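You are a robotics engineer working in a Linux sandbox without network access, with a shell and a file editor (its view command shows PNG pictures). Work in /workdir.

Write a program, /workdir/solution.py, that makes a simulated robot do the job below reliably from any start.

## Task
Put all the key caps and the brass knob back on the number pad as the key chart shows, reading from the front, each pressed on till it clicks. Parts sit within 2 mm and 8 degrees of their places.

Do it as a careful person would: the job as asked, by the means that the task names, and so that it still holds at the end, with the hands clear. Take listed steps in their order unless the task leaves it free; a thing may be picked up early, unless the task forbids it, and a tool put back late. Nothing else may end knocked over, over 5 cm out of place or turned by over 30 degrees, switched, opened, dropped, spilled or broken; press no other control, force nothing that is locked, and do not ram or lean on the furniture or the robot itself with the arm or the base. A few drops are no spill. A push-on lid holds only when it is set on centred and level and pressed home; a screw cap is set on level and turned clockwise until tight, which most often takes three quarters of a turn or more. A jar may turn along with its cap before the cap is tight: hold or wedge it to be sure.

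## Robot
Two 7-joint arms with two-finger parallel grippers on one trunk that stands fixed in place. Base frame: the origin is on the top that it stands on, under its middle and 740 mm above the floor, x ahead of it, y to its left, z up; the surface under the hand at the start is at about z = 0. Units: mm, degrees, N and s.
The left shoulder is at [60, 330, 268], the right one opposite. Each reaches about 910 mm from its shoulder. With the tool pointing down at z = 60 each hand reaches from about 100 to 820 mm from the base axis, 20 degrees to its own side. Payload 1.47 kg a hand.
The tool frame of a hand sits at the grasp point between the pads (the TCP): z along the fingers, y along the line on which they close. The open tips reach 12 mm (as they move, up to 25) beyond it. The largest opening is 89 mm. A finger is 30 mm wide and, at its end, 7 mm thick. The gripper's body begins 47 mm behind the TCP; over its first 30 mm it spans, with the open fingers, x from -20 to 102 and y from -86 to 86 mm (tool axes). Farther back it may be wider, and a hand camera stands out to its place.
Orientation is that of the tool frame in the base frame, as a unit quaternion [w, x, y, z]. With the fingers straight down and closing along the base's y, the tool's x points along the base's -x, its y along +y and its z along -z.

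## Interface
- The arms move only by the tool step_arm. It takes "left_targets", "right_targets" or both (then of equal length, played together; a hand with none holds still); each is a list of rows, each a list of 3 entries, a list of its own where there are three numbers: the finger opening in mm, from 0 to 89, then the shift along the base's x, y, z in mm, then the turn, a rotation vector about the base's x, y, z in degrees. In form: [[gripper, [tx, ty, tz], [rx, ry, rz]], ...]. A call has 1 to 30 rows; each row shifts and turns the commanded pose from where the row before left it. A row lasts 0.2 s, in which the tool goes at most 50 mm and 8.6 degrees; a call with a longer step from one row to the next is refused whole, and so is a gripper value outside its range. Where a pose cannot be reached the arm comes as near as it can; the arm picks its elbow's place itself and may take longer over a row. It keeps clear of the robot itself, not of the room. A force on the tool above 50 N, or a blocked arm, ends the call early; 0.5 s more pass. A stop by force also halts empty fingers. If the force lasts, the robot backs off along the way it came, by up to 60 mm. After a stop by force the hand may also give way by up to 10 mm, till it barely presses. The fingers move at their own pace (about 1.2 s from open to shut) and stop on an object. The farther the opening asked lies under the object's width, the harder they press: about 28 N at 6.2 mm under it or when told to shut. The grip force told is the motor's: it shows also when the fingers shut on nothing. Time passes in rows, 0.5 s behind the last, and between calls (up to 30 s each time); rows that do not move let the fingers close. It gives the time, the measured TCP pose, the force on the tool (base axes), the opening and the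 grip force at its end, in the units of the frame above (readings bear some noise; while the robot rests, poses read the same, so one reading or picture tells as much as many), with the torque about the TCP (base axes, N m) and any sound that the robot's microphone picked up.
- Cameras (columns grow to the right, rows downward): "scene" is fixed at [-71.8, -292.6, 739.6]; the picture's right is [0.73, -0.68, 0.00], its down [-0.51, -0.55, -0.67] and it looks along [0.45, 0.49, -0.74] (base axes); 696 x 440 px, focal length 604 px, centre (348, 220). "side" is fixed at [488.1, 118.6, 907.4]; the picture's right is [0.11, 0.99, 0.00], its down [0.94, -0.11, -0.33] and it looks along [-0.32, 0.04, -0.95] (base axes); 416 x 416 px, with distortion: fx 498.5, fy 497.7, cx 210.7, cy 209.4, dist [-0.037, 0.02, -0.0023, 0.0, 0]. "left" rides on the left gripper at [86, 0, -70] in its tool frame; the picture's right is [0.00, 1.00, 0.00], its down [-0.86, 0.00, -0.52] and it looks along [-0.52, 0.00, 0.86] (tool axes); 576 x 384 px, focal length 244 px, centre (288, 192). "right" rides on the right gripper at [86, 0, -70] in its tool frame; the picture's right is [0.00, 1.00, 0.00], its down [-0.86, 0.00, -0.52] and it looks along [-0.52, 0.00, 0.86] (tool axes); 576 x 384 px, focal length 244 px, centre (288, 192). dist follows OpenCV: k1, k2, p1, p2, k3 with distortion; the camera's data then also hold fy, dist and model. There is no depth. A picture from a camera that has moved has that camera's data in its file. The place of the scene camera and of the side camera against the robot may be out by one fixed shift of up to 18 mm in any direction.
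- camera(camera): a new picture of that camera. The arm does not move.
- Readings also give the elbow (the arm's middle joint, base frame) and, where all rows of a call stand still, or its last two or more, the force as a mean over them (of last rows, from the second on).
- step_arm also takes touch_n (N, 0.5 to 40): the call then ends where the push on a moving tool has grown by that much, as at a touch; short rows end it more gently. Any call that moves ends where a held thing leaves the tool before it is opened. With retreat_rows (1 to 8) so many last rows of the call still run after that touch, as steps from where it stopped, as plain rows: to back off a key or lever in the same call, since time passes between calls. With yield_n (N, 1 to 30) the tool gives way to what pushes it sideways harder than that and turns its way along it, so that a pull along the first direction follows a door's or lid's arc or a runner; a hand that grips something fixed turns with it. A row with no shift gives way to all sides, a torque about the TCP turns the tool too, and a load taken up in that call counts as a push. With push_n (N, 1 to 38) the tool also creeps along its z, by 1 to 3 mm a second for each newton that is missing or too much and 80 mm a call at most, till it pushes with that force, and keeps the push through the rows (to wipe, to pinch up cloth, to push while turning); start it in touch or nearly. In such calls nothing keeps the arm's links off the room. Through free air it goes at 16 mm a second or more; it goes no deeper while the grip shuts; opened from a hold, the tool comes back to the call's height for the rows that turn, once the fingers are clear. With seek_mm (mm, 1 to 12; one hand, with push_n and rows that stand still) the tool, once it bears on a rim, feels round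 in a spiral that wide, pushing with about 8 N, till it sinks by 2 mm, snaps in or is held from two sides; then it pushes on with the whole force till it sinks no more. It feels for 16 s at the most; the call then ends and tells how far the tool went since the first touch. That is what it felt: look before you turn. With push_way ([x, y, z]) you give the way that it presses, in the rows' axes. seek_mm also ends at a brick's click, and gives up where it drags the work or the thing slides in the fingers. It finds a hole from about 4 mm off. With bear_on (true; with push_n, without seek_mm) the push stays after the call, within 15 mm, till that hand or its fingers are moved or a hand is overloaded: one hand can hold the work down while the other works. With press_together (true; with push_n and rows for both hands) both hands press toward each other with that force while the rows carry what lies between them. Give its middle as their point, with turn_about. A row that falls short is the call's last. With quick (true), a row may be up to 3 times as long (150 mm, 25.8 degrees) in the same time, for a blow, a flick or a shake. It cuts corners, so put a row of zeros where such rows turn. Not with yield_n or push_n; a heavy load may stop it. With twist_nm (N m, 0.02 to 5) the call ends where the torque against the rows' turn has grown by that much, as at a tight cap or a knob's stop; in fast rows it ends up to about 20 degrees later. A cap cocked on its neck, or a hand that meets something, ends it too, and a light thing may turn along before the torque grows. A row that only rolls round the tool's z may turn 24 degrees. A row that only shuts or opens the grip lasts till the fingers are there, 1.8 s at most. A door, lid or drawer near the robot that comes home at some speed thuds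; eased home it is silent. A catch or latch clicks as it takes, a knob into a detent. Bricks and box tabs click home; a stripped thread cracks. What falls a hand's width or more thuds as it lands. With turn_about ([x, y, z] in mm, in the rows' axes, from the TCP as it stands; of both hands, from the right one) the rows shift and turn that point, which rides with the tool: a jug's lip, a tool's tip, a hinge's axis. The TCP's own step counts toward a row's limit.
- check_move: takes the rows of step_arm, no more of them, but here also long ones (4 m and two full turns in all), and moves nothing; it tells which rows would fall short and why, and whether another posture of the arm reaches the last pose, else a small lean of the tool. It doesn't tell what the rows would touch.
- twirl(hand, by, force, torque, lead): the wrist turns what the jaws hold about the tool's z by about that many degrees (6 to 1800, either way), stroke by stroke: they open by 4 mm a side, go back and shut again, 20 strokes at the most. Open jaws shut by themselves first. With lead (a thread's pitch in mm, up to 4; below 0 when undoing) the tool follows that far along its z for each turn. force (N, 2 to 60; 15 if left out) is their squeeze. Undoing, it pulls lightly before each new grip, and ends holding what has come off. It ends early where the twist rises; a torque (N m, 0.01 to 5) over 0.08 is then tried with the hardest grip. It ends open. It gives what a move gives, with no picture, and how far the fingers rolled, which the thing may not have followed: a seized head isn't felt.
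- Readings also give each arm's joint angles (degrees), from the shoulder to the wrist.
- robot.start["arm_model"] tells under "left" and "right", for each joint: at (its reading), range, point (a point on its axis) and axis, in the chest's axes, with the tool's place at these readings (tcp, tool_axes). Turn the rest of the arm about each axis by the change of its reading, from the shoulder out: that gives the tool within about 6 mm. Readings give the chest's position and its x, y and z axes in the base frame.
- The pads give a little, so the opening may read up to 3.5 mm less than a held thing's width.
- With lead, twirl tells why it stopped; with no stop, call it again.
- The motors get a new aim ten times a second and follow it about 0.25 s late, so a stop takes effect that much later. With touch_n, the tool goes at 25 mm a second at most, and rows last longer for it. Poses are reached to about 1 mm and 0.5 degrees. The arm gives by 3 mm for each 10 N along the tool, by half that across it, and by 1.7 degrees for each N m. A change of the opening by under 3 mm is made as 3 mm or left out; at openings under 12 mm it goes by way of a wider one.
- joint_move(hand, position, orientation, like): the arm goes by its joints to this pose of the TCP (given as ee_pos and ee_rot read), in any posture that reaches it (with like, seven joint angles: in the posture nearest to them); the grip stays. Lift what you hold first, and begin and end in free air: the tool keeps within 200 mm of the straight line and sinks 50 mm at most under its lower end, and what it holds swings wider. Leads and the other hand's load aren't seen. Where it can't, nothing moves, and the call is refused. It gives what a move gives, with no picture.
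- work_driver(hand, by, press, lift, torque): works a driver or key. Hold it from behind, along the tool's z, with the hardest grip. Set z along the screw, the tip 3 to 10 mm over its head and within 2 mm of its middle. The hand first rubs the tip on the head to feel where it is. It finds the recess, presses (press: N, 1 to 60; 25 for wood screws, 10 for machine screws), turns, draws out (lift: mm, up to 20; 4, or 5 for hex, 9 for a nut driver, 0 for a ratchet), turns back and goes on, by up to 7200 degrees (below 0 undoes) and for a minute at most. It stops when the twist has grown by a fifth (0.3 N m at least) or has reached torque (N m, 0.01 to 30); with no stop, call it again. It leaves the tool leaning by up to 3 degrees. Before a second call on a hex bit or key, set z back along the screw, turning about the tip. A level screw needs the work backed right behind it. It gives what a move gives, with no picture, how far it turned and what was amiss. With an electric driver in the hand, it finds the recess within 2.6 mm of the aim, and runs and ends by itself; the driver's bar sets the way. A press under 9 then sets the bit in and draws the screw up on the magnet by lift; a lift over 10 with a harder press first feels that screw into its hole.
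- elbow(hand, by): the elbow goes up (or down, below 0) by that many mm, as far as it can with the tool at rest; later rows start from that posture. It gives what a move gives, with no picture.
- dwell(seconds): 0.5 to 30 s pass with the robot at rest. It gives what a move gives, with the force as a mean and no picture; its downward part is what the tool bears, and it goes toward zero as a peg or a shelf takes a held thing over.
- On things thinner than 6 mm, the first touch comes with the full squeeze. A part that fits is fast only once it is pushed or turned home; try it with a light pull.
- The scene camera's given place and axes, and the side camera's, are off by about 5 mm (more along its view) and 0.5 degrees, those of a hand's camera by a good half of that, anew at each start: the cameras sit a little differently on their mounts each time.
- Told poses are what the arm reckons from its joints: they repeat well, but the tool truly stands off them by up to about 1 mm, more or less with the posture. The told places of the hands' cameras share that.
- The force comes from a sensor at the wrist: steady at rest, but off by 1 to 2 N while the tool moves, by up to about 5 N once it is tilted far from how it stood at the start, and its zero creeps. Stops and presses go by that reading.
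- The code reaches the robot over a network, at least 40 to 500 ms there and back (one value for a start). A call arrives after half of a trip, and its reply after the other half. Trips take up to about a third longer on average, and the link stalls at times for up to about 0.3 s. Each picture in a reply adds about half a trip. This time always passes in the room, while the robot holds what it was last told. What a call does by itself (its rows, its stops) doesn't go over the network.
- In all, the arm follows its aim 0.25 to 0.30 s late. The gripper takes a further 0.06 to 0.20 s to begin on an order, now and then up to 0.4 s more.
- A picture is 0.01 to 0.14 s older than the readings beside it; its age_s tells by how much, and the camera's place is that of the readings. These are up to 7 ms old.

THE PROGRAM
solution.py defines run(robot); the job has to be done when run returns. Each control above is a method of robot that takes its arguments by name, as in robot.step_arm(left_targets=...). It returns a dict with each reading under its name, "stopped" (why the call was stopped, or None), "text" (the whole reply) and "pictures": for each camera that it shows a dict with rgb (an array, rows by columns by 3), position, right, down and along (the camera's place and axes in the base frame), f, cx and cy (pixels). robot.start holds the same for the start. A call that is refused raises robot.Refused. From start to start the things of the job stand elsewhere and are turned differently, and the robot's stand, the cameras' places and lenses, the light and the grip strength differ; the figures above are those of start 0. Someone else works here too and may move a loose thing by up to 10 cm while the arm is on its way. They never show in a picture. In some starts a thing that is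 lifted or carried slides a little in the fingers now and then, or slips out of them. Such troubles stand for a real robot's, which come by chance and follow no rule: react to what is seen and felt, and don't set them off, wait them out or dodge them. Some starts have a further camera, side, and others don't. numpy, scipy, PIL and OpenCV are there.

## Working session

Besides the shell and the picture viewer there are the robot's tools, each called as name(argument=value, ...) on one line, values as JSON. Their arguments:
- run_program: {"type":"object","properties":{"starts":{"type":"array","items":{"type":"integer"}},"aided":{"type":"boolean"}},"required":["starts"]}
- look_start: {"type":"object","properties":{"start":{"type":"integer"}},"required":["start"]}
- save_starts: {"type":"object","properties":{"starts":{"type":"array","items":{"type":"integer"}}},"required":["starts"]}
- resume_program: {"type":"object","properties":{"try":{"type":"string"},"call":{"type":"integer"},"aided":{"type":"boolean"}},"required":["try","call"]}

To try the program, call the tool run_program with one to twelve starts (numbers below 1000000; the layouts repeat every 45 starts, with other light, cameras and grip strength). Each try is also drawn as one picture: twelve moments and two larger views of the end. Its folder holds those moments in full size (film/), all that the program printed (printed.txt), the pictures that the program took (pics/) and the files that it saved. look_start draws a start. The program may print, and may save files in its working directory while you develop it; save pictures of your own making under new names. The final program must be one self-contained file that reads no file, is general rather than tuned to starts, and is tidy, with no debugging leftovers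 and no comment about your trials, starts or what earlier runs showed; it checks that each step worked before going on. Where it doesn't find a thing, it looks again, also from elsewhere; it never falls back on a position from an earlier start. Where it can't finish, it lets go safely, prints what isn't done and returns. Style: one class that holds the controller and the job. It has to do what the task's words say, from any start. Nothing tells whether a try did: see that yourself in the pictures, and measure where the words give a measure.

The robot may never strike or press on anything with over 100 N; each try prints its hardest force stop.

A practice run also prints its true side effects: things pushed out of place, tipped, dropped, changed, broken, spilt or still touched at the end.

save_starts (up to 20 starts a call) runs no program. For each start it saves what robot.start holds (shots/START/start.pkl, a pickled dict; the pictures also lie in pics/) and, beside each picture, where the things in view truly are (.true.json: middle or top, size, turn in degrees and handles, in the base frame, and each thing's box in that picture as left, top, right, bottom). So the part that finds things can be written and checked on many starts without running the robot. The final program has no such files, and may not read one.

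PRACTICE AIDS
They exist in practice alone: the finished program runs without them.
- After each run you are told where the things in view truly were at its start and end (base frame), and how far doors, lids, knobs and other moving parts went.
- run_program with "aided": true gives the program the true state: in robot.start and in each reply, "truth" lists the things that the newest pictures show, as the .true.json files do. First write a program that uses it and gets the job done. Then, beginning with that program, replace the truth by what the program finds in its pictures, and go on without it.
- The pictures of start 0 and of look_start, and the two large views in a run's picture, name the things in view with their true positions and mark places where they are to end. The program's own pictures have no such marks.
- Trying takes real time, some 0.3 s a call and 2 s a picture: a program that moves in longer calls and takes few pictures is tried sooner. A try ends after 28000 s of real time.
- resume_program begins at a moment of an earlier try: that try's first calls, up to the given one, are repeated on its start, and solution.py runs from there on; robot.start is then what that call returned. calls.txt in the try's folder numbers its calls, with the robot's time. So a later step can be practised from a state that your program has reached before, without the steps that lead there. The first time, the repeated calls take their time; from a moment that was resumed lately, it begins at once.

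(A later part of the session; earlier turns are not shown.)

View /workdir/dev/a.png

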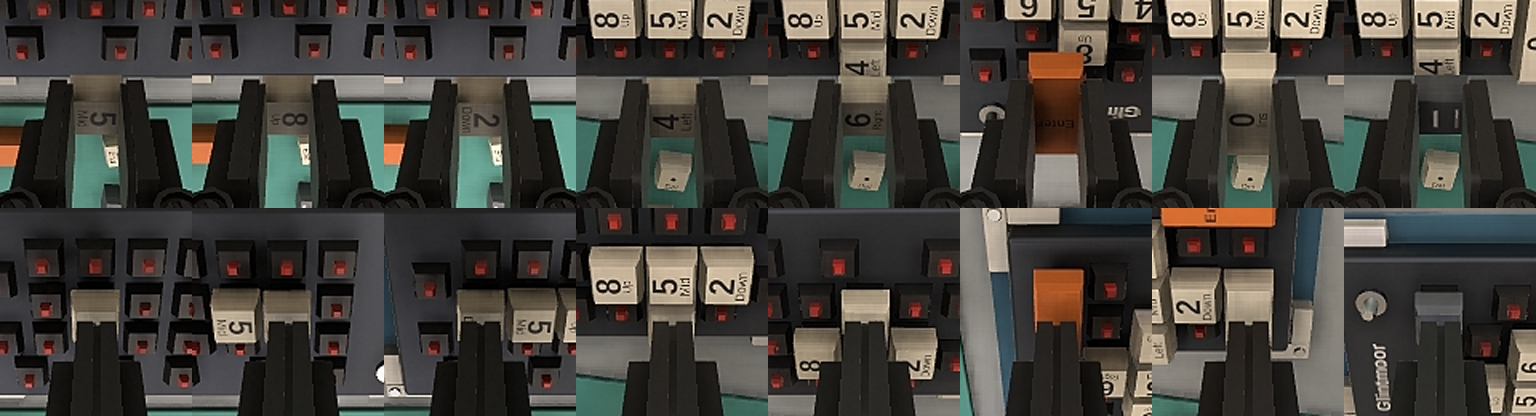

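```bash
cd /workdir && wc dev/job.py && sed -n 1,330p dev/job.py | cut -c1-170
```

```text
  882  5413 49368 dev/job.py
"""Puts the key caps and the brass knob back on the number pad, with the left arm and its camera."""
import base64
import zlib

import cv2
import numpy as np
from scipy.optimize import least_squares
from scipy.spatial.transform import Rotation

# The key chart: row from the back and column from the left of each key's switch.
CHART = {
    "lock": (0, 0), "divide": (0, 1), "times": (0, 2), "minus": (0, 3),
    "seven": (1, 0), "eight": (1, 1), "nine": (1, 2), "plus": (1.5, 3),
    "four": (2, 0), "five": (2, 1), "six": (2, 2),
    "one": (3, 0), "two": (3, 1), "three": (3, 2), "enter": (3.5, 3),
    "zero": (4, 0.5), "dot": (4, 2),
}
PITCH = 19.05
# Places on the pad: x to its back, y to its left.
SEATS = {name: np.array([2 - row, 1.5 - column]) * PITCH for name, (row, column) in CHART.items()}
SHAFT = np.array([65.2, -28.5])
KNOB = "knob"
DARK_CAPS = ("lock", "divide", "times", "minus", "plus")
# A part's top face: mm along its legend and across it. A cap's foot is larger by SKIRT.
TOPS = {name: (14.8, 14.8) for name in CHART}
TOPS.update({"zero": (33.8, 14.8), "plus": (14.8, 33.8), "enter": (14.8, 33.8), KNOB: (19.4, 19.4)})
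SKIRT = 3.2
# Least likeness to its pattern at which a part counts as seen, where it is not that of the digits.
LIKENESS = {"enter": 0.62, KNOB: 0.85}

# The caps' legends in the chart's order, one below the other, 14 mm square (plus: 32 mm high):
# 2.5 pixels a millimetre, ink from 0 to 7, packed with zlib.
LEGENDS = """
eNrtXImW3CgMtA7w///x6gB8IdQvnc0kM+2X9CRjNcYYSqWS8Lb9zAMZ7RNCCyh7kbO848KkVhaTihuKFRBsgKBNI1OzKaXIaTGBWmGjnTeqRb8nf6m1
UrDor3FTE1STnYFrQdLm3UTPq0nprey0oZyGWqD1Rc24megpNUe5yDCxHtTaWxkmfDWRO9cu70xFTukAaJ+OCxX5pGrfrIULHRcqbTwBxqd+yF//Af3U
9zyAnvPs9issj/un2yTEgt4Y6yRClulEbJPruFA1Ey6I+oeoiDXwuSE0E5CnszHJ9zd54HyxaH2xtuSMzTQqha4zHPunNOKtFOLzkoDKSAQks9X7Iv9l
+e/5Sto8g3RQ78juS8YF+Hqp2Y/vMzUwuyMYgBCDVt33sm6H9z1pRRqpWSNiwkkjNe1JrVkjRa7zbk8ErPaCSxN6pZFas0bkduDtRva8kewBygrMHqCi
B/4kd06CcfcDHwP7OK7DqC5XXXP7NDd9f1wwO74HQGE2Y3TeJTa07zUzqYtW3Ccor1CqwLO1wraE3AR5hpkgMFnVKfrHDDOB/QGX/qhpNiLK0ZpFYYyI
pLdS4nUN3YQgGnvuXZHrwPQqo7/6j0lnDDgqS5cLi/H0posOC6A+RhAo2nmGydo2+jOSbs3u2iZ8M1nxuZcmQ2oizIa+CRuA6Uhecex2lBshazhW+0ed
4JhyxuNoTdL2OX5qrJu4xkZdLscTPp4mNTd5tIKnQzuCP4un/ORJ9wuMbOue83Q8CPTfxche6Ad35mHHdP5fhmbuIXVo1EGoy4+cqAswYKRrHXdo+JmR
O4kts8gkjQpdW8oCx6Sv+EIjWcincXDJe5LcjgbT6Zik0Vp+naY0JiF53pUXxi01QWb+HxeYhSHrWMRNVBwjdMlVDjDnAofuBhoDo/Bd3IgklhBEUsF3
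CGnI4n1UXNP14VZC1S9am6l3OExgkxaBxOS4UjfBYUJqcr4B6iak3m60In0Z6uDQS3sUZv+WP18cXaZgajFSFLX0Sae0YI+VD5W1WHXzeDFx9wzhUjlW
iCo1EGFPYqKCEyfLFtsqWgl2GmMJ8y7TwPJAMUP3hQWbwF5qFHwa4OoSiPFBb5ou/Q5vaAEzNNjewqRmrRxoSRFYgU4CnfU6OtEDUIenTGCh/IEE/iYD
MC41DyJ8b4HhlonVhiayrBdLyU0UmojCvjaTaybg2hfDIM1CxCbSD1XiF62ADopaZYKQNpSqSn9N7J0AGRCvJJo27WzBxpPOJiaXhUyvC8kedtnDBdtJ
VMimXljTUI/0YrTURisxeqhiNNgFR/zGmoFY8DdtyuAwzgmQj24hjpmOyWTiRXhFhvw5c0qGYiY6pkpMZ7GxZQgfoydrxOOXBSd237gvMxgGZLWucMyX
7C/jGGgcfs67wQQ2jLUYLbHpS48FZRlwNDJmJrL0Nby/JBzVy6Nmg40pqbmcv5qQnzeC5BfCGx3Elh7VKyiBMgp3hbMGO5Y4FfqlvaC50oDOwVzSDJ71
wSo3/MbZ68/xOT7HBYs4oy8K7plJmrM3k+03mNR3TJpiZerLXLyClugqHpXMxCvcbxLwUzJSk/0kIovJQ45uKQu7kB/4lLZu8SDE6ko+dLX+jgfw0mSo
8PZ8AYSPH/ocn+NzDInxcdwLVxx0T1mFBzZDvefvnirNVyRb8ovAM0/+9ALzgodzwFYTCV1zJEmVHtVlBOuXoSSCtcrjZQRLFruuTNCFzEXOphU4A8fj
Qi7pQZxNgdLOcKzddg8ddtdSMSbiqxCBsyCLbsSC5kJEPabw7L6BeupZL5SEzLmEsHEypVz6yEyI+ffIZBAofmdKCxNJrqchLETW4t2nUt9M0MJ75Fnl
vJuAFmeR65TBhVwG0CA9NGnhPAatWFrEP3EqiCp1VxHTYne9468tM1DC1o5YybfDJDKMFv0+AJyjCVlVc1L4j+YUp5nE12b+KybY5bgQPKpWjpdYpbea
NZcGo/yRV75ZWBJ1SoGbbSaUMK1zVv1y7TAfxNzkEGDvs3dkWMP88ugkLDJiOmaa44xvyDTtdXaupfgUL2E1w125e8PJXxBssk68NhTGVJkse68YxUK2
5US1vWePDNx0j47013bqwMxLKKUCz7fMTTZf0k1AnKCUqZOGcoh9d9DTRG/K08XSnQnugiWB2w4axLxI90+gWUbHkJJUykYlSaWYNL5OpZj2Dsv1OgT8
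BRzuv54ouBAYaN4mpn3F+E0NK4VpVJ6HOzTIq38tV77H+RiGLnxAxHRx4AuuTUKUOsYlNDlGNy7ZGc8o7K4/aV2LC2TG4gxxtcHCRm2vZVm+YmWJ8M7a
gDUhU5y8ZRQeVZLQGIulS0izKncCQ5YuNhSy6hPPpdxNFC4chRxI7jdmOxa99l9zMpoyuZt43nkDg9PNylJCEDo2EcDCUfw12lUeV1JJSrPalFpwHPaQ
ZNGKRhG4rAETvqEprFV1nU8QTgvwvqVJXmG3/6kLLU26wq7OAiCUGErf7DEFKqhDv9mD24LzPoLya6X/iHd3dscX4S43E3jU5o4NwT3hi1MTo2RG13Qr
6cOk6PYu8JI/wzl49sVL5dzEKdnDpGtlbgLT7oKHlltEyaBVMjdYREKkJBb/eryTkeW13IFeLlVj1oa1K4iRD277ixQ0Q2ffvx0Xzip3hHWQNXD7t5TF
QrqsgbOQ0CyWtCK3MAaTWdT1ajYLzCyyLagpzDnHXOm/tqNklOyXAMdOevR0wsCl/n/e7bUWnYakyERJUKUYYO+LACs3Pl5vcHyvVySDlbxosYzulRes
OEp8ncBZobExMy809lpgOJBJXIi5ci180WpAr6a5VSSTgxgZm1JExROYGZAyugrnAa7u3NdW+nOAvhvDf1iQayRxGnf/MfwCrw5K+FhdFXX2Ir29rlDK
N4aGDl9Qah8lbbT286+hVKoBp5X5kFAYsvK61cr2bbGYhboWX655AeevEDCAz3XGqMBxxBFRpfYJpDgq5h7vQohVP8dcH7tYIxsY9aZGlk3vdShiFKhz
/Zkzd2LkkquVx9EokzjpVi43QUsEKEBdY0swAXmzwrxucg/52O7D6ozVRGuF4WrSBDFpRdUKAyK6t9LkVlLWJTCM2xa8HwZwy7YAA+FnI+H/g8mJb8Rj
Xk65rr43yNMwrXy09FcBHZOzI4XW/MjputsblNjk0YZY2or6Sv3ZXmCkL00qAGNV1opuoi8rIvOvco4qwFja/X1K+gthUlzMRB3pgF8nNtbKpq1Ue4mO
/mbUKZWqvMSa1XMkJ/StONRf3dMCHsTj9UfH9qRP6c7n+E74oKHl2u1xXRIyJwLCKOpi76HFiyaehCyoJ+MXhf1Dp+aIkR2C+MqkLfNQkDtO/BMmL9zR
MajhuMAQ++OcCrVntNjBa8TRnzTH8ady+LreN1GTDFPXyd7So/PvvvImJuM+7h2iHBKCb1jFLutPWnH6hxQL9AidAkKU5cDRii1umHe3mQAEG8mOCyHl
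1OzjE/9pEug7s5L4tezZ1nKy19ksg0Y23XudkamL+pjD3+QBLP2kzT6GO3COuKZK2WlHxGxRm6iugpOTX5q20hCE0PfnxyZeSja/UDPR119SYEJNC/MH
PW9F1TNT7brq/3RqLbwBz0Dge87gcfwHR3pDHQ==
"""

# Heights above the desk, in mm.
MAT_TOP = 4.0
CAP_TOP, KNOB_TOP = 16.0, 19.0
STEM_MIDDLE, STEM_TOP = 26.5, 29.3
SEATED_TOP = 37.0
GRIP_DEPTH = 2.8
TRAVEL_Z = 105.0
TRAVEL_FLOOR = 52.0

# Outline of the arm, stretched upward, from the shoulder: link, radius, centre line.
ARM_OUTLINE = [
    (0, 52, [(0, 0, -250), (0, 0, 0)]),
    (1, 56, [(0, 0, 0), (0, -65, 0), (0, -62, 130), (0, 0, 150)]),
    (2, 58, [(0, 0, 190), (52, -22, 293), (52, 20, 293)]),
    (3, 58, [(52, 55, 293), (-25, 50, 400), (-25, 0, 410), (-25, 0, 470)]),
    (4, 45, [(-25, 0, 470), (-25, 48, 560), (-25, 48, 636)]),
    (5, 43, [(-25, 40, 636), (-25, -28, 636), (-25, 0, 636), (-101, 0, 690)]),
    (5, 42, [(-101, 0, 630), (-101, 0, 730)]),
]
# Outline of the hand in the tool frame: radius, centre; mirrored in y.
HAND_OUTLINE = [
    (19, (88, 0, -76)), (12, (60, 0, -97)), (22, (-40, 5, -94)), (36, (0, 22, -70)),
    (38, (0, 14, -120)), (16, (0, 52, -52)), (18, (0, 28, -15)), (16, (0, 8, 14)),
]
DOWN = np.diag([-1.0, 1.0, -1.0])
UP = np.array([0.0, 0.0, 1.0])


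class Setback(Exception):
    """A step did not work out."""


def turn(axis, degrees):
    return Rotation.from_euler(axis, degrees, degrees=True).as_matrix()


def facing(yaw, lean=0.0):
    """Tool orientation with the fingers down, leaning about the line on which they close."""
    return turn("z", yaw) @ DOWN @ turn("y", lean)


def heading(yaw):
    return np.array([np.cos(np.radians(yaw)), np.sin(np.radians(yaw))])


def yaw_of(rotation):
    """The yaw for which facing() closes the fingers along the same line as this orientation."""
    return np.degrees(np.arctan2(-rotation[0, 1], rotation[1, 1]))


def tip_reach(opening):
    """How far the fingertips stand beyond the TCP."""
    return 55 * np.sqrt(1 - ((opening - 18) / 110) ** 2) - 30


def wrap(degrees):
    return (degrees + 180.0) % 360.0 - 180.0


def project(view, points):
    seen = (points - view["position"]) @ view["axes"].T
    return seen[..., :2] / np.maximum(seen[..., 2:], 1.0) * view["f"] + view["centre"]


def unproject(view, pixels, height):
    rays = np.c_[(pixels - view["centre"]) / view["f"], np.ones(len(pixels))] @ view["axes"]
    return view["position"] + rays * ((height - view["position"][2]) / np.minimum(rays[:, 2:], -1e-3))


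def sample(view, image, points):
    """The image's values at a grid of points in the room; NaN outside the picture."""
    pixels = project(view, points).astype(np.float32) - 0.5
    return cv2.remap(image, pixels[..., 0], pixels[..., 1], cv2.INTER_LINEAR, borderValue=(np.nan,) * 3)


def top_view(view, image, centre, yaw, size, scale):
    """The level plane through centre as seen from above, with yaw pointing right; scale in pixels a mm."""
    across, down = ((np.arange(round(mm * scale)) - (round(mm * scale) - 1) / 2) / scale for mm in size)
    right, up = np.r_[heading(yaw), 0], np.r_[heading(yaw + 90), 0]
    return np.nan_to_num(sample(view, image, centre + across[:, None] * right - down[:, None, None] * up))


def summit(values, index):
    """Where a parabola through a highest value and its neighbours peaks."""
    if not 0 < index < len(values) - 1:
        return float(index)
    before, top, after = values[index - 1:index + 2]
    return index + 0.5 * (before - after) / min(before - 2 * top + after, -1e-9)


class NumberPadJob:
    def __init__(self, robot):
        self.robot = robot
        self.state = robot.start
        self.aim, self.aim_rot = self.position, self.rotation
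        self.grip = self.state["left_opening"]
        self.mount = np.zeros(6)
        self.walls = []
        self.mats = []
        self.pad = None
        self.tint = np.ones(3, np.float32)
        self.patterns = {}
        self.loose = {}
        self.seated = set()
        self.free_spots = []
        self.read_legends()
        self.read_arm_model()

    # ---------------------------------------------------------------- readings

    @property
    def position(self):
        return np.array(self.state["left_ee_pos"])

    @property
    def rotation(self):
        return Rotation.from_quat(np.roll(self.state["left_ee_rot"], -1)).as_matrix()

    @property
    def joints(self):
        return np.array(self.state["left_joint angles"])

    # ---------------------------------------------------------------- arm model and planning

    def read_arm_model(self):
        model = self.state["arm_model"]["left"]
        chest, origin = np.array(self.state["chest axes"]), np.array(self.state["chest position"])
        self.limits = np.array(model["range"])
        self.pivots = model["point"] @ chest + origin
        self.axes = model["axis"] @ chest
        self.axes /= np.linalg.norm(self.axes, axis=1, keepdims=True)
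        self.tcp = model["tcp"] @ chest + origin
        self.tool = Rotation.from_matrix((model["tool_axes"] @ chest).T).as_matrix()
        stretched = self.forward(-np.array([model["at"]]))
        self.tcp, self.tool, self.pivots, self.axes = (part[0] for part in stretched[:4])
        balls = [(6, radius, *(self.tcp + self.tool @ (x, side * y, z)))
                 for radius, (x, y, z) in HAND_OUTLINE for side in (-1, 1)]
        for link, radius, line in ARM_OUTLINE:
            for a, b in zip(line, line[1:]):
                count = 2 + int(np.linalg.norm(np.subtract(a, b)) // 40)
                balls += [(link, radius, *(self.pivots[0] + point)) for point in np.linspace(a, b, count)]
        balls = np.unique(np.round(balls), axis=0)
        self.ball_link, self.ball_radius, self.ball_centre = balls[:, 0].astype(int), balls[:, 1], balls[:, 2:]

    def forward(self, postures):
        """For each posture: TCP, tool axes, and each joint's pivot, axis, link turn and link shift."""
        rot, shift = np.tile(np.eye(3), (len(postures), 1, 1)), np.zeros((len(postures), 3))
        links = []
        for pivot, axis, angle in zip(self.pivots, self.axes, np.radians(postures).T[:, :, None, None]):
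            cross = np.cross(np.eye(3), axis)
            moved = rot @ pivot + shift
            rot = rot @ (np.eye(3) + np.sin(angle) * cross + (1 - np.cos(angle)) * (cross @ cross))
            shift = moved - rot @ pivot
            links.append((moved, rot @ axis, rot, shift))
        return (rot @ self.tcp + shift, rot @ self.tool, *(np.stack(part, 1) for part in zip(*links)))

    def inverse(self, position, rotation, postures, keep_wrist):
        """Draws the postures to a tool pose; also tells which of them got there."""
        postures = np.array(postures, float)
        for _ in range(25 if keep_wrist else 12):
            tcp, tool, pivots, axes, _, _ = self.forward(postures)
            miss = np.c_[(position - tcp) / 300, Rotation.from_matrix(rotation @ tool.transpose(0, 2, 1)).as_rotvec()]
            jacobian = np.concatenate([np.cross(axes, tcp[:, None] - pivots) / 300, axes], 2)
            if keep_wrist:
                jacobian[:, 4] = 0
            normal = jacobian.transpose(0, 2, 1) @ jacobian + 1e-4 * np.eye(6)
            step = (jacobian @ np.linalg.solve(normal, miss[..., None]))[..., 0]
            postures += np.degrees(step / np.maximum(1, np.abs(step).max(1, keepdims=True) / 0.4))
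        return postures, np.abs(miss).max(1) < 2e-3

    def postures_for(self, position, rotation):
        """The arm's postures for a tool pose, all round the roll of the forearm."""
        away = position - self.pivots[0]
        bearing = -np.degrees(np.arctan2(away[1], away[0]))
        seeds = np.array([[bearing - twist, 10, twist, 140, roll, bend, 0]
                          for roll in range(-160, 161, 10) for bend in (-35, 35) for twist in (-50, 50)], float)
        offset = rotation @ self.forward(seeds)[1].transpose(0, 2, 1)
        seeds[:, 6] = np.degrees(np.arctan2(offset[:, 1, 0], offset[:, 0, 0]))
        postures, reached = self.inverse(position, rotation, seeds, keep_wrist=True)
        postures = postures[reached]
        postures = np.vstack([postures, postures * [1, -1, 1, 1, 1, 1, 1] + [180, 0, 180, 0, 0, 0, 0]])
        postures[:, ::2] = wrap(postures[:, ::2])
        return postures[np.unique(np.round(postures / 3), axis=0, return_index=True)[1]]

    def clearances(self, postures):
        """For each posture: mm to the room, mm to the robot, degrees to a joint's end, lowest height."""
        _, _, _, _, rots, shifts = self.forward(postures)
        link, radius = self.ball_link, self.ball_radius
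        balls = np.einsum("nbij,bj->nbi", rots[:, link], self.ball_centre) + shifts[:, link]
        outer, inner, far = link > 1, link <= 1, link >= 5
        room = np.min([(offset - balls @ normal - radius)[:, outer].min(1) for normal, offset in self.walls], 0)
        gaps = np.linalg.norm(balls[:, inner, None] - balls[:, None, far], axis=3) - radius[inner, None] - radius[far]
        mast = (np.linalg.norm(balls[..., :2], axis=2) - radius).min(1) - 40
        ends = np.minimum(postures - self.limits[:, 0], self.limits[:, 1] - postures).min(1)
        return room, np.minimum(gaps.min((1, 2)) - 20, mast), ends, (balls[..., 2] - radius)[:, outer].min(1)

    def strain(self, postures, slack):
        """How cramped each posture is, with so many mm more kept from the room; infinite where it is not safe."""
        room, body, ends, _ = self.clearances(postures)
        room = room - slack
        elbow = self.forward(postures)[2][:, 3, 2]
        lack = np.maximum(0, [1 - room / 40, 1 - body / 25, 1 - ends / 30, 1 - np.abs(postures[:, 1]) / 12,
                              (520 - elbow) / 200])
        return np.where((room > 6) & (body > 0) & (ends > 10), [4, 1, 2, 0.3, 0.6] @ lack ** 2, np.inf)

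    def plan(self, rotation, *stops, slack=0.0):
        """The best posture at the first stop from which the tool can slide to the others, and its cost."""
        first = postures = self.postures_for(stops[0], rotation)
        if not len(first):
            return np.inf, None
        cost = self.strain(first, slack)
        for stop in stops[1:]:
            postures, reached = self.inverse(stop, rotation, postures, keep_wrist=False)
            cost = np.where(reached, np.maximum(cost, self.strain(postures, slack)), np.inf)
        cost += np.abs(first - self.joints).mean(1) / 250
        return cost.min(), first[cost.argmin()]

    def route(self, goal):
        """Postures that lead to the goal in straight joint moves, clear of the room and the robot."""
        start = self.joints
        ends = np.array(self.clearances(np.array([start, goal]))).min(1)
        least = np.minimum([20, 12, 8, TRAVEL_FLOOR], ends - [3, 3, 3, 1])

        def is_clear(a, b):
            way = np.linspace(a, b, 3 + int(np.abs(a - b).max() / 4))
            tilt = self.forward(way)[1][:, 2, 2].max()
            return tilt < -0.3 and (np.array(self.clearances(way)).min(1) > least).all()

        if is_clear(start, goal):
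            return [goal]
        random = np.random.default_rng(0)
        trees = [[[start]], [[goal]]]
        for spread in np.repeat([10, 20, 30, 45, 60], 12):
            vias = start + random.random((40, 1)) * (goal - start) + random.normal(0, spread, (40, 7))
            vias = vias[(np.array(self.clearances(vias)).T > [30, 20, 15, 90]).all(1)]
            for via in vias[:12]:
                ways = [next((way for way in tree[:1] + tree[:0:-1][:3] if is_clear(way[-1], via)), None) for tree in trees]
                if ways[0] and ways[1]:
                    return ways[0][1:] + [via] + ways[1][::-1]
                for tree, way in zip(trees, ways):
                    if way:
                        tree.append(way + [via])
        raise Setback("no clear way for the arm")

    # ---------------------------------------------------------------- motion

    def slide(self, position=None, rotation=None, grip=None, step=30.0, rest=0, **options):
        """Moves the tool straight. Tells whether it was stopped on the way."""
        position = self.aim if position is None else np.array(position, float)
        rotation = self.aim_rot if rotation is None else rotation
        self.grip = self.grip if grip is None else grip
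        shift = position - self.aim
        swing = Rotation.from_matrix(rotation @ self.aim_rot.T).as_rotvec(degrees=True)
        count = int(np.clip(np.ceil(max(np.linalg.norm(shift) / step, np.linalg.norm(swing) / 6)), 1, 30 - rest))
        rows = [[float(self.grip), (shift / count).tolist(), (swing / count).tolist()]] * count
        rows += [[float(self.grip), [0, 0, 0], [0, 0, 0]]] * rest
        self.state = self.robot.step_arm(left_targets=rows, **options)
        short = "out of reach" in self.state["text"]
        if short or self.state["stopped"]:
            self.aim, self.aim_rot = self.position, self.rotation
        else:
            self.aim, self.aim_rot = position, rotation
        if short:
```

```bash
cd /workdir && cat solution.py dev/harness.py && ls
```

```text
import sys
sys.path.insert(0,'/workdir/dev')
from job import *
from harness import Spy
def run(robot):
    spy=Spy(robot); j=spy.job=NumberPadJob(spy)
    try:
        j.park_right_arm(); j.slide(grip=0,rest=2)
        j.read_room(j.view_of(robot.start['pictures']['left'],j.mount))
        j.find_pad(); spy.tag='cal'; j.calibrate()
        spy.tag='survey'; j.search(list(TOPS)); print(len(j.loose),len(spy.shots))
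        for name in ['five','eight','two','four','six','enter','zero','minus','knob']:
            cost,quarter,offset=j.choose_grip(name); print(name,round(cost,2),quarter,offset,'call',spy.n)
            if cost>6: continue
            spy.tag='pick '+name; beyond=j.pick(name,quarter,offset)
            spy.tag='set '+name; j.set_on(name,quarter,offset,beyond)
        j.face(j.pad[:2]); j.look()
    finally: spy.save()
"""dev only: logs calls and keeps pictures"""
import numpy as np,pickle,time
np.set_printoptions(suppress=True,precision=2,linewidth=200)
class Spy:
    def __init__(s,robot,verbose=False):
        s.r=robot; s.start=robot.start; s.Refused=robot.Refused; s.shots=[]; s.last=robot.start; s.job=None; s.log=open('log.txt','w'); s.tag=''; s.n=0; s.minroom=99
    def __getattr__(s,name):
        f=getattr(s.r,name)
        def call(**kw):
            r=f(**kw); s.n+=1
            if name=='camera':
                j=s.job
                s.shots.append(dict(pic=r['pictures'][kw['camera']],truth=r.get('truth'),state={k:v for k,v in s.last.items() if k not in('pictures','truth','arm_model')},tag=s.tag,mount=j.mount.copy(),pad=None if j.pad is None else j.pad.copy(),n=s.n))
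                print(s.n,'PICTURE',len(s.shots)-1,s.tag,file=s.log); return r
            if 'left_ee_pos' in r:
                s.last=r; q=np.array(r['left_joint angles'])
                extra=[x[:110] for x in r['text'].split('\n') if not x.startswith(('left_','right_','chest','t:','left joints','right joints'))]
                cl=np.array(s.job.clearances(q[None])).ravel().astype(int) if s.job and len(s.job.walls)>1 else [99]
                s.minroom=min(s.minroom,cl[0])
                dq=int(np.abs(q-kw['like']).max()) if 'like' in kw else ''
                print(s.n,name[:5],'t',r['t'],r['left_ee_pos'],'F',r['left_wrist_force'],'op',r['left_opening'],r['left_grasp_force'],'q',q.astype(int),dq,'cl',cl,extra or '',file=s.log); s.log.flush()
                if 'leant' in r['text'] or 'blocked' in r['text']: print('!!',s.n,extra)
            return r
        return call
    def save(s):
        pickle.dump(s.shots,open('shots.pkl','wb')); print('min room',s.minroom,'calls',s.n,'t',s.last['t'])
dev
pics
runs
shots
solution.py
start0
```

```bash
cd /workdir && sed -n 330,640p dev/job.py
```

```text
        if short:
            raise Setback("a pose was out of reach")
        return bool(self.state["stopped"])

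    def settle(self, position, tolerance=0.25):
        """Nudges the tool till it reads at the position; the joints stick a little."""
        self.slide(position, step=1.0)
        for _ in range(4):
            miss = position - self.position
            if np.abs(miss).max() < tolerance:
                break
            self.slide(self.aim + 0.7 * miss)

    def swing_to(self, position, rotation, posture):
        quaternion = np.roll(Rotation.from_matrix(rotation).as_quat(), 1)
        try:
            self.state = self.robot.joint_move(hand="left", position=position.tolist(),
                                               orientation=quaternion.tolist(), like=posture.tolist())
        except self.robot.Refused as refusal:
            raise Setback(f"the arm refused a move ({refusal})")
        self.aim, self.aim_rot = position, rotation
        if self.state["stopped"]:
            self.aim, self.aim_rot = self.position, self.rotation
            raise Setback("the arm was stopped on its way")

    def rise(self):
        if self.aim[2] < TRAVEL_Z - 5:
            self.slide(np.r_[self.aim[:2], TRAVEL_Z])

    def travel(self, position, rotation, posture):
        """Goes through free air to a tool pose in the given posture."""
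        self.rise()
        for via in self.route(posture)[:-1]:
            tcp, tool = self.forward(via[None])[:2]
            self.swing_to(tcp[0], tool[0], via)
        self.swing_to(position, rotation, posture)

    def park_right_arm(self):
        here = np.array(self.state["right_ee_pos"])
        lift = np.array([0, 0, max(0.0, 340 - here[2])])
        across = np.r_[np.array([340, -340]) - here[:2], 0]
        opening = self.state["right_opening"]
        rows = [[opening, (lift / 3).tolist(), [0, 0, 0]]] * 3 + [[opening, (across / 15).tolist(), [0, 0, 0]]] * 15
        self.state = self.robot.step_arm(right_targets=rows)
        self.walls.append((np.array([0.0, -1.0, 0.0]), -self.state["right_ee_pos"][1] - 90))

    # ---------------------------------------------------------------- pictures

    def view_of(self, picture, mount):
        """A picture with its camera, shifted and turned on its mount."""
        axes = np.array([picture["right"], picture["down"], picture["along"]])
        rgb = picture["rgb"] / self.tint
        return {"rgb": rgb, "grey": rgb.mean(2), "f": picture["f"],
                "centre": np.array([picture["cx"], picture["cy"]]),
                "position": picture["position"] + mount[:3] @ axes,
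                "axes": Rotation.from_rotvec(mount[3:], degrees=True).as_matrix() @ axes}

    def snapshot(self):
        return self.robot.camera(camera="left")["pictures"]["left"]

    def look(self):
        return self.view_of(self.snapshot(), self.mount)

    def face(self, spot, yaws=range(0, 360, 45), heights=(TRAVEL_Z, 150.0, 210.0)):
        """Brings the hand's camera over a spot on the desk. Tells whether there was room for that."""
        for height in heights:
            options = []
            for yaw in yaws:
                position = np.r_[spot + 28 * heading(yaw), height]
                cost, posture = self.plan(facing(yaw), position)
                options.append((cost, position, facing(yaw), posture))
            cost, *pose = min(options, key=lambda option: option[0])
            if cost < 3:
                self.travel(*pose)
                return True
        return False

    # ---------------------------------------------------------------- the room

    def mat_outlines(self, view):
        """The green mats' outlines on the desk."""
        red, green, blue = cv2.split(cv2.GaussianBlur(view["rgb"], (0, 0), 1))
        teal = (green > 1.22 * red + 3) & (blue > red + 0.25 * (green - red)) & (green > blue)
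        teal = cv2.morphologyEx(teal.astype(np.uint8), cv2.MORPH_OPEN, np.ones((3, 3)))
        outlines = []
        for contour in cv2.findContours(teal, cv2.RETR_EXTERNAL, cv2.CHAIN_APPROX_NONE)[0]:
            hull = cv2.convexHull(unproject(view, contour[:, 0] + 0.5, MAT_TOP)[:, :2].astype(np.float32))[:, 0]
            if len(contour) > 40 and 3000 < cv2.contourArea(hull) < 36000:
                outlines.append(hull)
        return outlines

    def edge_beyond(self, view, points, yaw, overhang, reach):
        """The nearest long straight edge on the desk beyond the points: its normal and its offset."""
        image = np.log(cv2.GaussianBlur(view["rgb"], (0, 0), 0.8) + 8)
        edges = []
        for angle in yaw + np.arange(-20, 21):
            normal, along = heading(angle), heading(angle + 90)
            offsets = (points @ normal).max() + np.arange(0, reach, 2.0)
            span = np.linspace((points @ along).min() - overhang, (points @ along).max() + overhang, 80)
            grid = offsets[:, None, None] * normal + span[:, None] * along
            strip = sample(view, image, np.dstack([grid, np.zeros(grid.shape[:2])]))
            steps = strip[4:] - strip[:-4]
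            visible = np.isfinite(steps[..., 0]).sum(1) > 20
            contrast = np.zeros(len(steps))
            contrast[visible] = np.linalg.norm(np.nanmedian(steps[visible], 1), axis=1)
            peaks = np.nonzero((contrast[1:-1] >= contrast[:-2]) & (contrast[1:-1] > contrast[2:]))[0] + 1
            edges += [(contrast[i], 2 * i, normal, offsets[i + 2]) for i in peaks if contrast[i] > 0.15]
        if not edges:
            return heading(yaw), (points @ heading(yaw)).max() + 25
        clear = min(0.45, 0.5 * max(edge[0] for edge in edges))
        nearest = min(edge[1] for edge in edges if edge[0] > clear)
        return max((edge for edge in edges if edge[1] < nearest + 16), key=lambda edge: edge[0])[2:]

    def read_room(self, view):
        """Finds the two mats, the wall beside them and the key chart that leans behind them."""
        mats = sorted(self.mat_outlines(view), key=lambda outline: -outline[:, 1].mean())
        if len(mats) < 2:
            raise Setback("the mats are not in view")
        self.mats = mats[:2]
        wall, wall_offset = self.edge_beyond(view, mats[0], 90, 40, 200)
        ahead = np.degrees(np.arctan2(wall[1], wall[0])) - 90
        chart, chart_offset = self.edge_beyond(view, np.vstack(self.mats), ahead, -30, 150)
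        self.ahead = ahead
        self.walls[1:] = [(np.r_[wall, 0], wall_offset - 10), (np.r_[0.866 * chart, -0.5], 0.866 * (chart_offset - 5))]

    def widen_mats(self, view):
        """Adds what the view shows of the mats to their outlines."""
        for outline in self.mat_outlines(view):
            for index, mat in enumerate(self.mats):
                joined = cv2.convexHull(np.vstack([mat, outline]))[:, 0]
                if cv2.contourArea(joined) < 36000 and cv2.intersectConvexConvex(mat, outline)[0] > 500:
                    self.mats[index] = joined

    def read_tint(self, view):
        """Takes the light's colour from the grey desk around the mats."""
        rims = []
        for mat in self.mats:
            corners = cv2.boxPoints(cv2.minAreaRect(mat))
            rim = np.linspace(corners, np.roll(corners, 1, 0), 25).reshape(-1, 2)
            rims.append(rim + 0.12 * (rim - corners.mean(0)))
        rims = np.array(rims)
        colours = sample(view, view["rgb"], np.dstack([rims, np.zeros(rims.shape[:2])])).reshape(-1, 3)
        colours = colours[colours.mean(1) > 30]
        self.tint *= np.median(colours / colours.mean(1, keepdims=True), 0)

    # ---------------------------------------------------------------- finding the parts

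    def read_legends(self):
        ink = np.frombuffer(zlib.decompress(base64.b64decode(LEGENDS)), np.uint8).reshape(-1, 35) / np.float32(7)
        ends = np.cumsum([80 if name == "plus" else 35 for name in CHART])
        self.legends = dict(zip(CHART, np.split(ink, ends[:-1])))

    def pattern(self, name, scale, blur, margin):
        """How a cap's top looks from above, with so many mm around it."""
        key = name, scale, blur, margin
        if key not in self.patterns:
            face, ink, around = {"enter": (1, 0.6, 0.75)}.get(name, (0.3, 1, 0.3) if name in DARK_CAPS else (1, 0.15, 0.65))
            image = np.full((440, 440), around, np.float32)
            width, height = (round(5 * mm) for mm in TOPS[name])
            image[220 - height:220 + height, 220 - width:220 + width] = face
            legend = cv2.resize(self.legends[name], None, fx=4, fy=4, interpolation=cv2.INTER_CUBIC)
            image[220 - len(legend) // 2:220 + len(legend) // 2, 150:290] += legend * (ink - face)
            image = cv2.GaussianBlur(image, (0, 0), 10 * blur)
            size = [round((mm + 2 * margin) * scale) for mm in TOPS[name]]
            shrink = np.c_[np.eye(2), np.zeros(2)] * scale / 10
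            shrink[:, 2] = (np.array(size) - 1) / 2 - 219.5 * scale / 10
            self.patterns[key] = cv2.warpAffine(image, shrink, size)
        return self.patterns[key]

    def match(self, view, image, pattern, scale, centre, yaw, reach):
        """The best place for a pattern within reach of centre: its likeness and the place."""
        size = (np.array(pattern.shape[::-1]) + 2 * round(reach * scale)) / scale
        scores = cv2.matchTemplate(top_view(view, image, centre, yaw, size, scale), pattern, cv2.TM_CCOEFF_NORMED)
        row, column = np.unravel_index(scores.argmax(), scores.shape)
        right, down = np.array([summit(scores[row], column), summit(scores[:, column], row)]) - round(reach * scale)
        return scores.max(), centre + np.r_[right * heading(yaw) - down * heading(yaw + 90), 0] / scale

    def fit_cap(self, view, name, centre, yaw, reach=2.0, play=9):
        """Lays a cap's legend on the picture near a guess: likeness, middle of the top, yaw."""
        blur = max((0.25, 0.55, 0.9), key=lambda blur: self.match(
            view, view["grey"], self.pattern(name, 4, blur, -0.9), 4, centre, yaw, reach)[0])
        if play:
            rim = self.pattern(name, 4, blur, 0.8 if name in ("enter", "dot", "zero") else -0.4)
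            scores = [self.match(view, view["grey"], rim, 4, centre, yaw + by, reach)[0] for by in range(-play, play + 1, 3)]
            yaw = yaw - play + 3 * summit(scores, int(np.argmax(scores)))
        return (*self.match(view, view["grey"], self.pattern(name, 4, blur, -0.9), 4, centre, yaw, reach), yaw)

    def fit_knob(self, view, centre, reach):
        """Lays the far rim of the knob's top on the picture near a guess: likeness, middle of the top, yaw."""
        away = centre[:2] - view["position"][:2]
        yaw = np.degrees(np.arctan2(away[1], away[0]))
        red, green, blue = cv2.split(view["rgb"])
        brass = np.clip(np.minimum(red, 1.4 * green) - 1.25 * blue, 0, None) / (view["grey"] + 60)
        rows, columns = np.mgrid[-49.5:50, -9.5:50] / 4
        rim = 1 / (1 + np.exp((np.hypot(rows, columns) - TOPS[KNOB][0] / 2) / 0.35))
        ahead = np.r_[5 * heading(yaw), 0]
        score, place = self.match(view, brass, rim.astype(np.float32), 4, centre + ahead, yaw, reach)
        return score, place - ahead, 0.0

    def colour_of(self, view, name, centre, yaw):
        """Hue in degrees and saturation of a part's top."""
        patch = top_view(view, view["rgb"], centre, yaw, np.subtract(TOPS[name], 5), 1)
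        hue, saturation, _ = cv2.cvtColor(np.median(patch, (0, 1), keepdims=True), cv2.COLOR_RGB2HSV)[0, 0]
        return hue, saturation

    def looks_like(self, view, name, centre, yaw):
        hue, saturation = self.colour_of(view, name, centre, yaw)
        if name == KNOB:
            return 33 < hue < 64 and saturation > 0.35
        if name == "enter":
            return hue < 40 and saturation > 0.45
        return saturation < 0.45 and (name in DARK_CAPS or 5 < hue < 90 or saturation < 0.12)

    def legend_guesses(self, view, centre, size):
        """Rough places and turns of whatever resembles a legend in a square around centre."""
        scale, guesses = 1.5, []
        grey = cv2.GaussianBlur(view["grey"], (0, 0), 0.6)
        for yaw in range(0, 90, 10):
            plan = top_view(view, grey, centre, yaw, (size, size), scale)
            for name in set(CHART) - {"enter"}:
                for quarter in range(4):
                    pattern = np.rot90(self.pattern(name, scale, 0.7, 1.2 if name == "dot" else 0), quarter)
                    _, score, _, corner = cv2.minMaxLoc(cv2.matchTemplate(plan, pattern, cv2.TM_CCOEFF_NORMED))
                    right, down = (corner + np.array(pattern.shape[::-1]) / 2 - len(plan) / 2) / scale
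                    place = centre + np.r_[right * heading(yaw) - down * heading(yaw + 90), 0]
                    guesses.append((score, name, place, yaw + 90 * quarter))
        kept = []
        for score, name, place, yaw in sorted(guesses, key=lambda guess: -guess[0]):
            near = [guess for guess in kept if np.linalg.norm(guess[1] - place) < 6]
            known = any(other == name and abs(wrap(yaw - angle)) < 25 for other, _, angle in near)
            if score > 0.55 and len(near) < 6 and not known:
                kept.append((name, place, yaw))
        return kept

    def coloured_blobs(self, view, centre, size):
        """Middles and long axes of the orange or yellow things of a part's size in a square around centre."""
        hue, saturation, value = cv2.split(cv2.cvtColor(
            top_view(view, cv2.GaussianBlur(view["rgb"], (0, 0), 0.7), centre, 0, (size, size), 2), cv2.COLOR_RGB2HSV))
        mask = ((hue > 8) & (hue < 64) & (saturation > 0.42) & (value > 35)).astype(np.uint8)
        blobs = []
        for contour in cv2.findContours(cv2.morphologyEx(mask, cv2.MORPH_OPEN, np.ones((7, 7))),
                                        cv2.RETR_EXTERNAL, cv2.CHAIN_APPROX_SIMPLE)[0]:
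            moments = cv2.moments(contour)
            if 150 < moments["m00"] / 4 < 1500:
                right, down = (np.array([moments["m10"], moments["m01"]]) / moments["m00"] + 0.5 - len(mask) / 2) / 2
                axis = -np.degrees(np.arctan2(2 * moments["mu11"], moments["mu20"] - moments["mu02"])) / 2
                blobs.append((centre + (right, -down, 0), axis, moments["m00"] / 4))
        return blobs

    def parts_in(self, view, spot, size):
        """The upright parts in a square around a spot on the desk, by name: likeness, middle of the top, yaw."""
        centre = np.r_[spot, CAP_TOP]
        fits = [(*self.fit_cap(view, name, place, yaw), name) for name, place, yaw in self.legend_guesses(view, centre, size)]
        for place, axis, area in self.coloured_blobs(view, centre - 6.3 * UP, size):
            if area > 520:
                fits += [(*self.fit_cap(view, "enter", place + 6.3 * UP, axis + side, 1.6, 15), "enter") for side in (-90, 90)]
            pixel = project(view, place[None])
            fits.append((*self.fit_knob(view, unproject(view, pixel, KNOB_TOP)[0], 7), KNOB))
        parts = {}
        for score, place, yaw, name in sorted(fits, key=lambda fit: -fit[0]):
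            column, row = project(view, place)
            clear = 12 < column < view["grey"].shape[1] - 12 and 12 < row < 0.58 * len(view["grey"])
            taken = any(np.linalg.norm(place - other) < 14 for _, other, _ in parts.values())
            if score > LIKENESS.get(name, 0.87) and clear and not taken and name not in parts and self.looks_like(view, name, place, yaw):
                parts[name] = score, place, yaw
        return parts

    # ---------------------------------------------------------------- the pad

    def red_spots(self, view):
        """Pixel centres of the switches' red stems."""
        red, green, blue = cv2.split(cv2.GaussianBlur(view["rgb"], (0, 0), 0.6))
        redness = red - np.maximum(green, blue)
        mask = (redness > 12) & (green < 0.62 * red) & (green - blue < 0.3 * redness)
        count, labels, boxes, _ = cv2.connectedComponentsWithStats(mask.astype(np.uint8))
        spots = []
        for label, (x, y, width, height, area) in enumerate(boxes):
            if 5 < area < 500 and x > 2 and y > 2:
                patch = redness[y - 2:y + height + 2, x - 2:x + width + 2]
                weights = np.clip((patch / np.percentile(redness[labels == label], 90) - 0.25) / 0.3, 0, 1)
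                moments = cv2.moments(weights)
                spots.append(np.array([moments["m10"], moments["m01"]]) / moments["m00"] + (x - 1.5, y - 1.5))
        return np.reshape(spots, (-1, 2))

    def on_pad(self, places, height, pad=None):
        """Room coordinates of places on the pad, which is given as x, y, rise and yaw."""
        pad = self.pad if pad is None else pad
        places = np.array(places, float)
        points = np.concatenate([places, np.broadcast_to(height, places.shape[:-1])[..., None]], -1)
        return points @ turn("z", pad[3]).T + pad[:3]

    def match_stems(self, view):
        """The pad's pose from the pattern of its bare stems, or None."""
        spots = unproject(view, self.red_spots(view), STEM_MIDDLE)[:, :2]
        seats = np.array(list(SEATS.values()))
        best, pose = 11, None
        for yaw in self.ahead + np.arange(-45, 46, 2) if len(spots) else []:
            origins = spots[:, None] - seats @ turn("z", yaw)[:2, :2].T
            origins = origins.reshape(-1, 2)
            votes = np.maximum(0, 1 - np.sum((origins[:, None] - origins) ** 2, 2) / 36).sum(1)
            if votes.max() > best:
                best, pose = votes.max(), np.r_[origins[votes.argmax()], 0, yaw]
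        return pose

    def find_pad(self):
        middle = np.mean([outline.mean(0) for outline in self.mats], 0)
        for offset in [(0, 0), (50, 0), (-50, 0), (0, 50), (0, -50)]:
            if self.face(middle + offset):
                self.pad = self.match_stems(self.look())
                if self.pad is not None:
                    return
```

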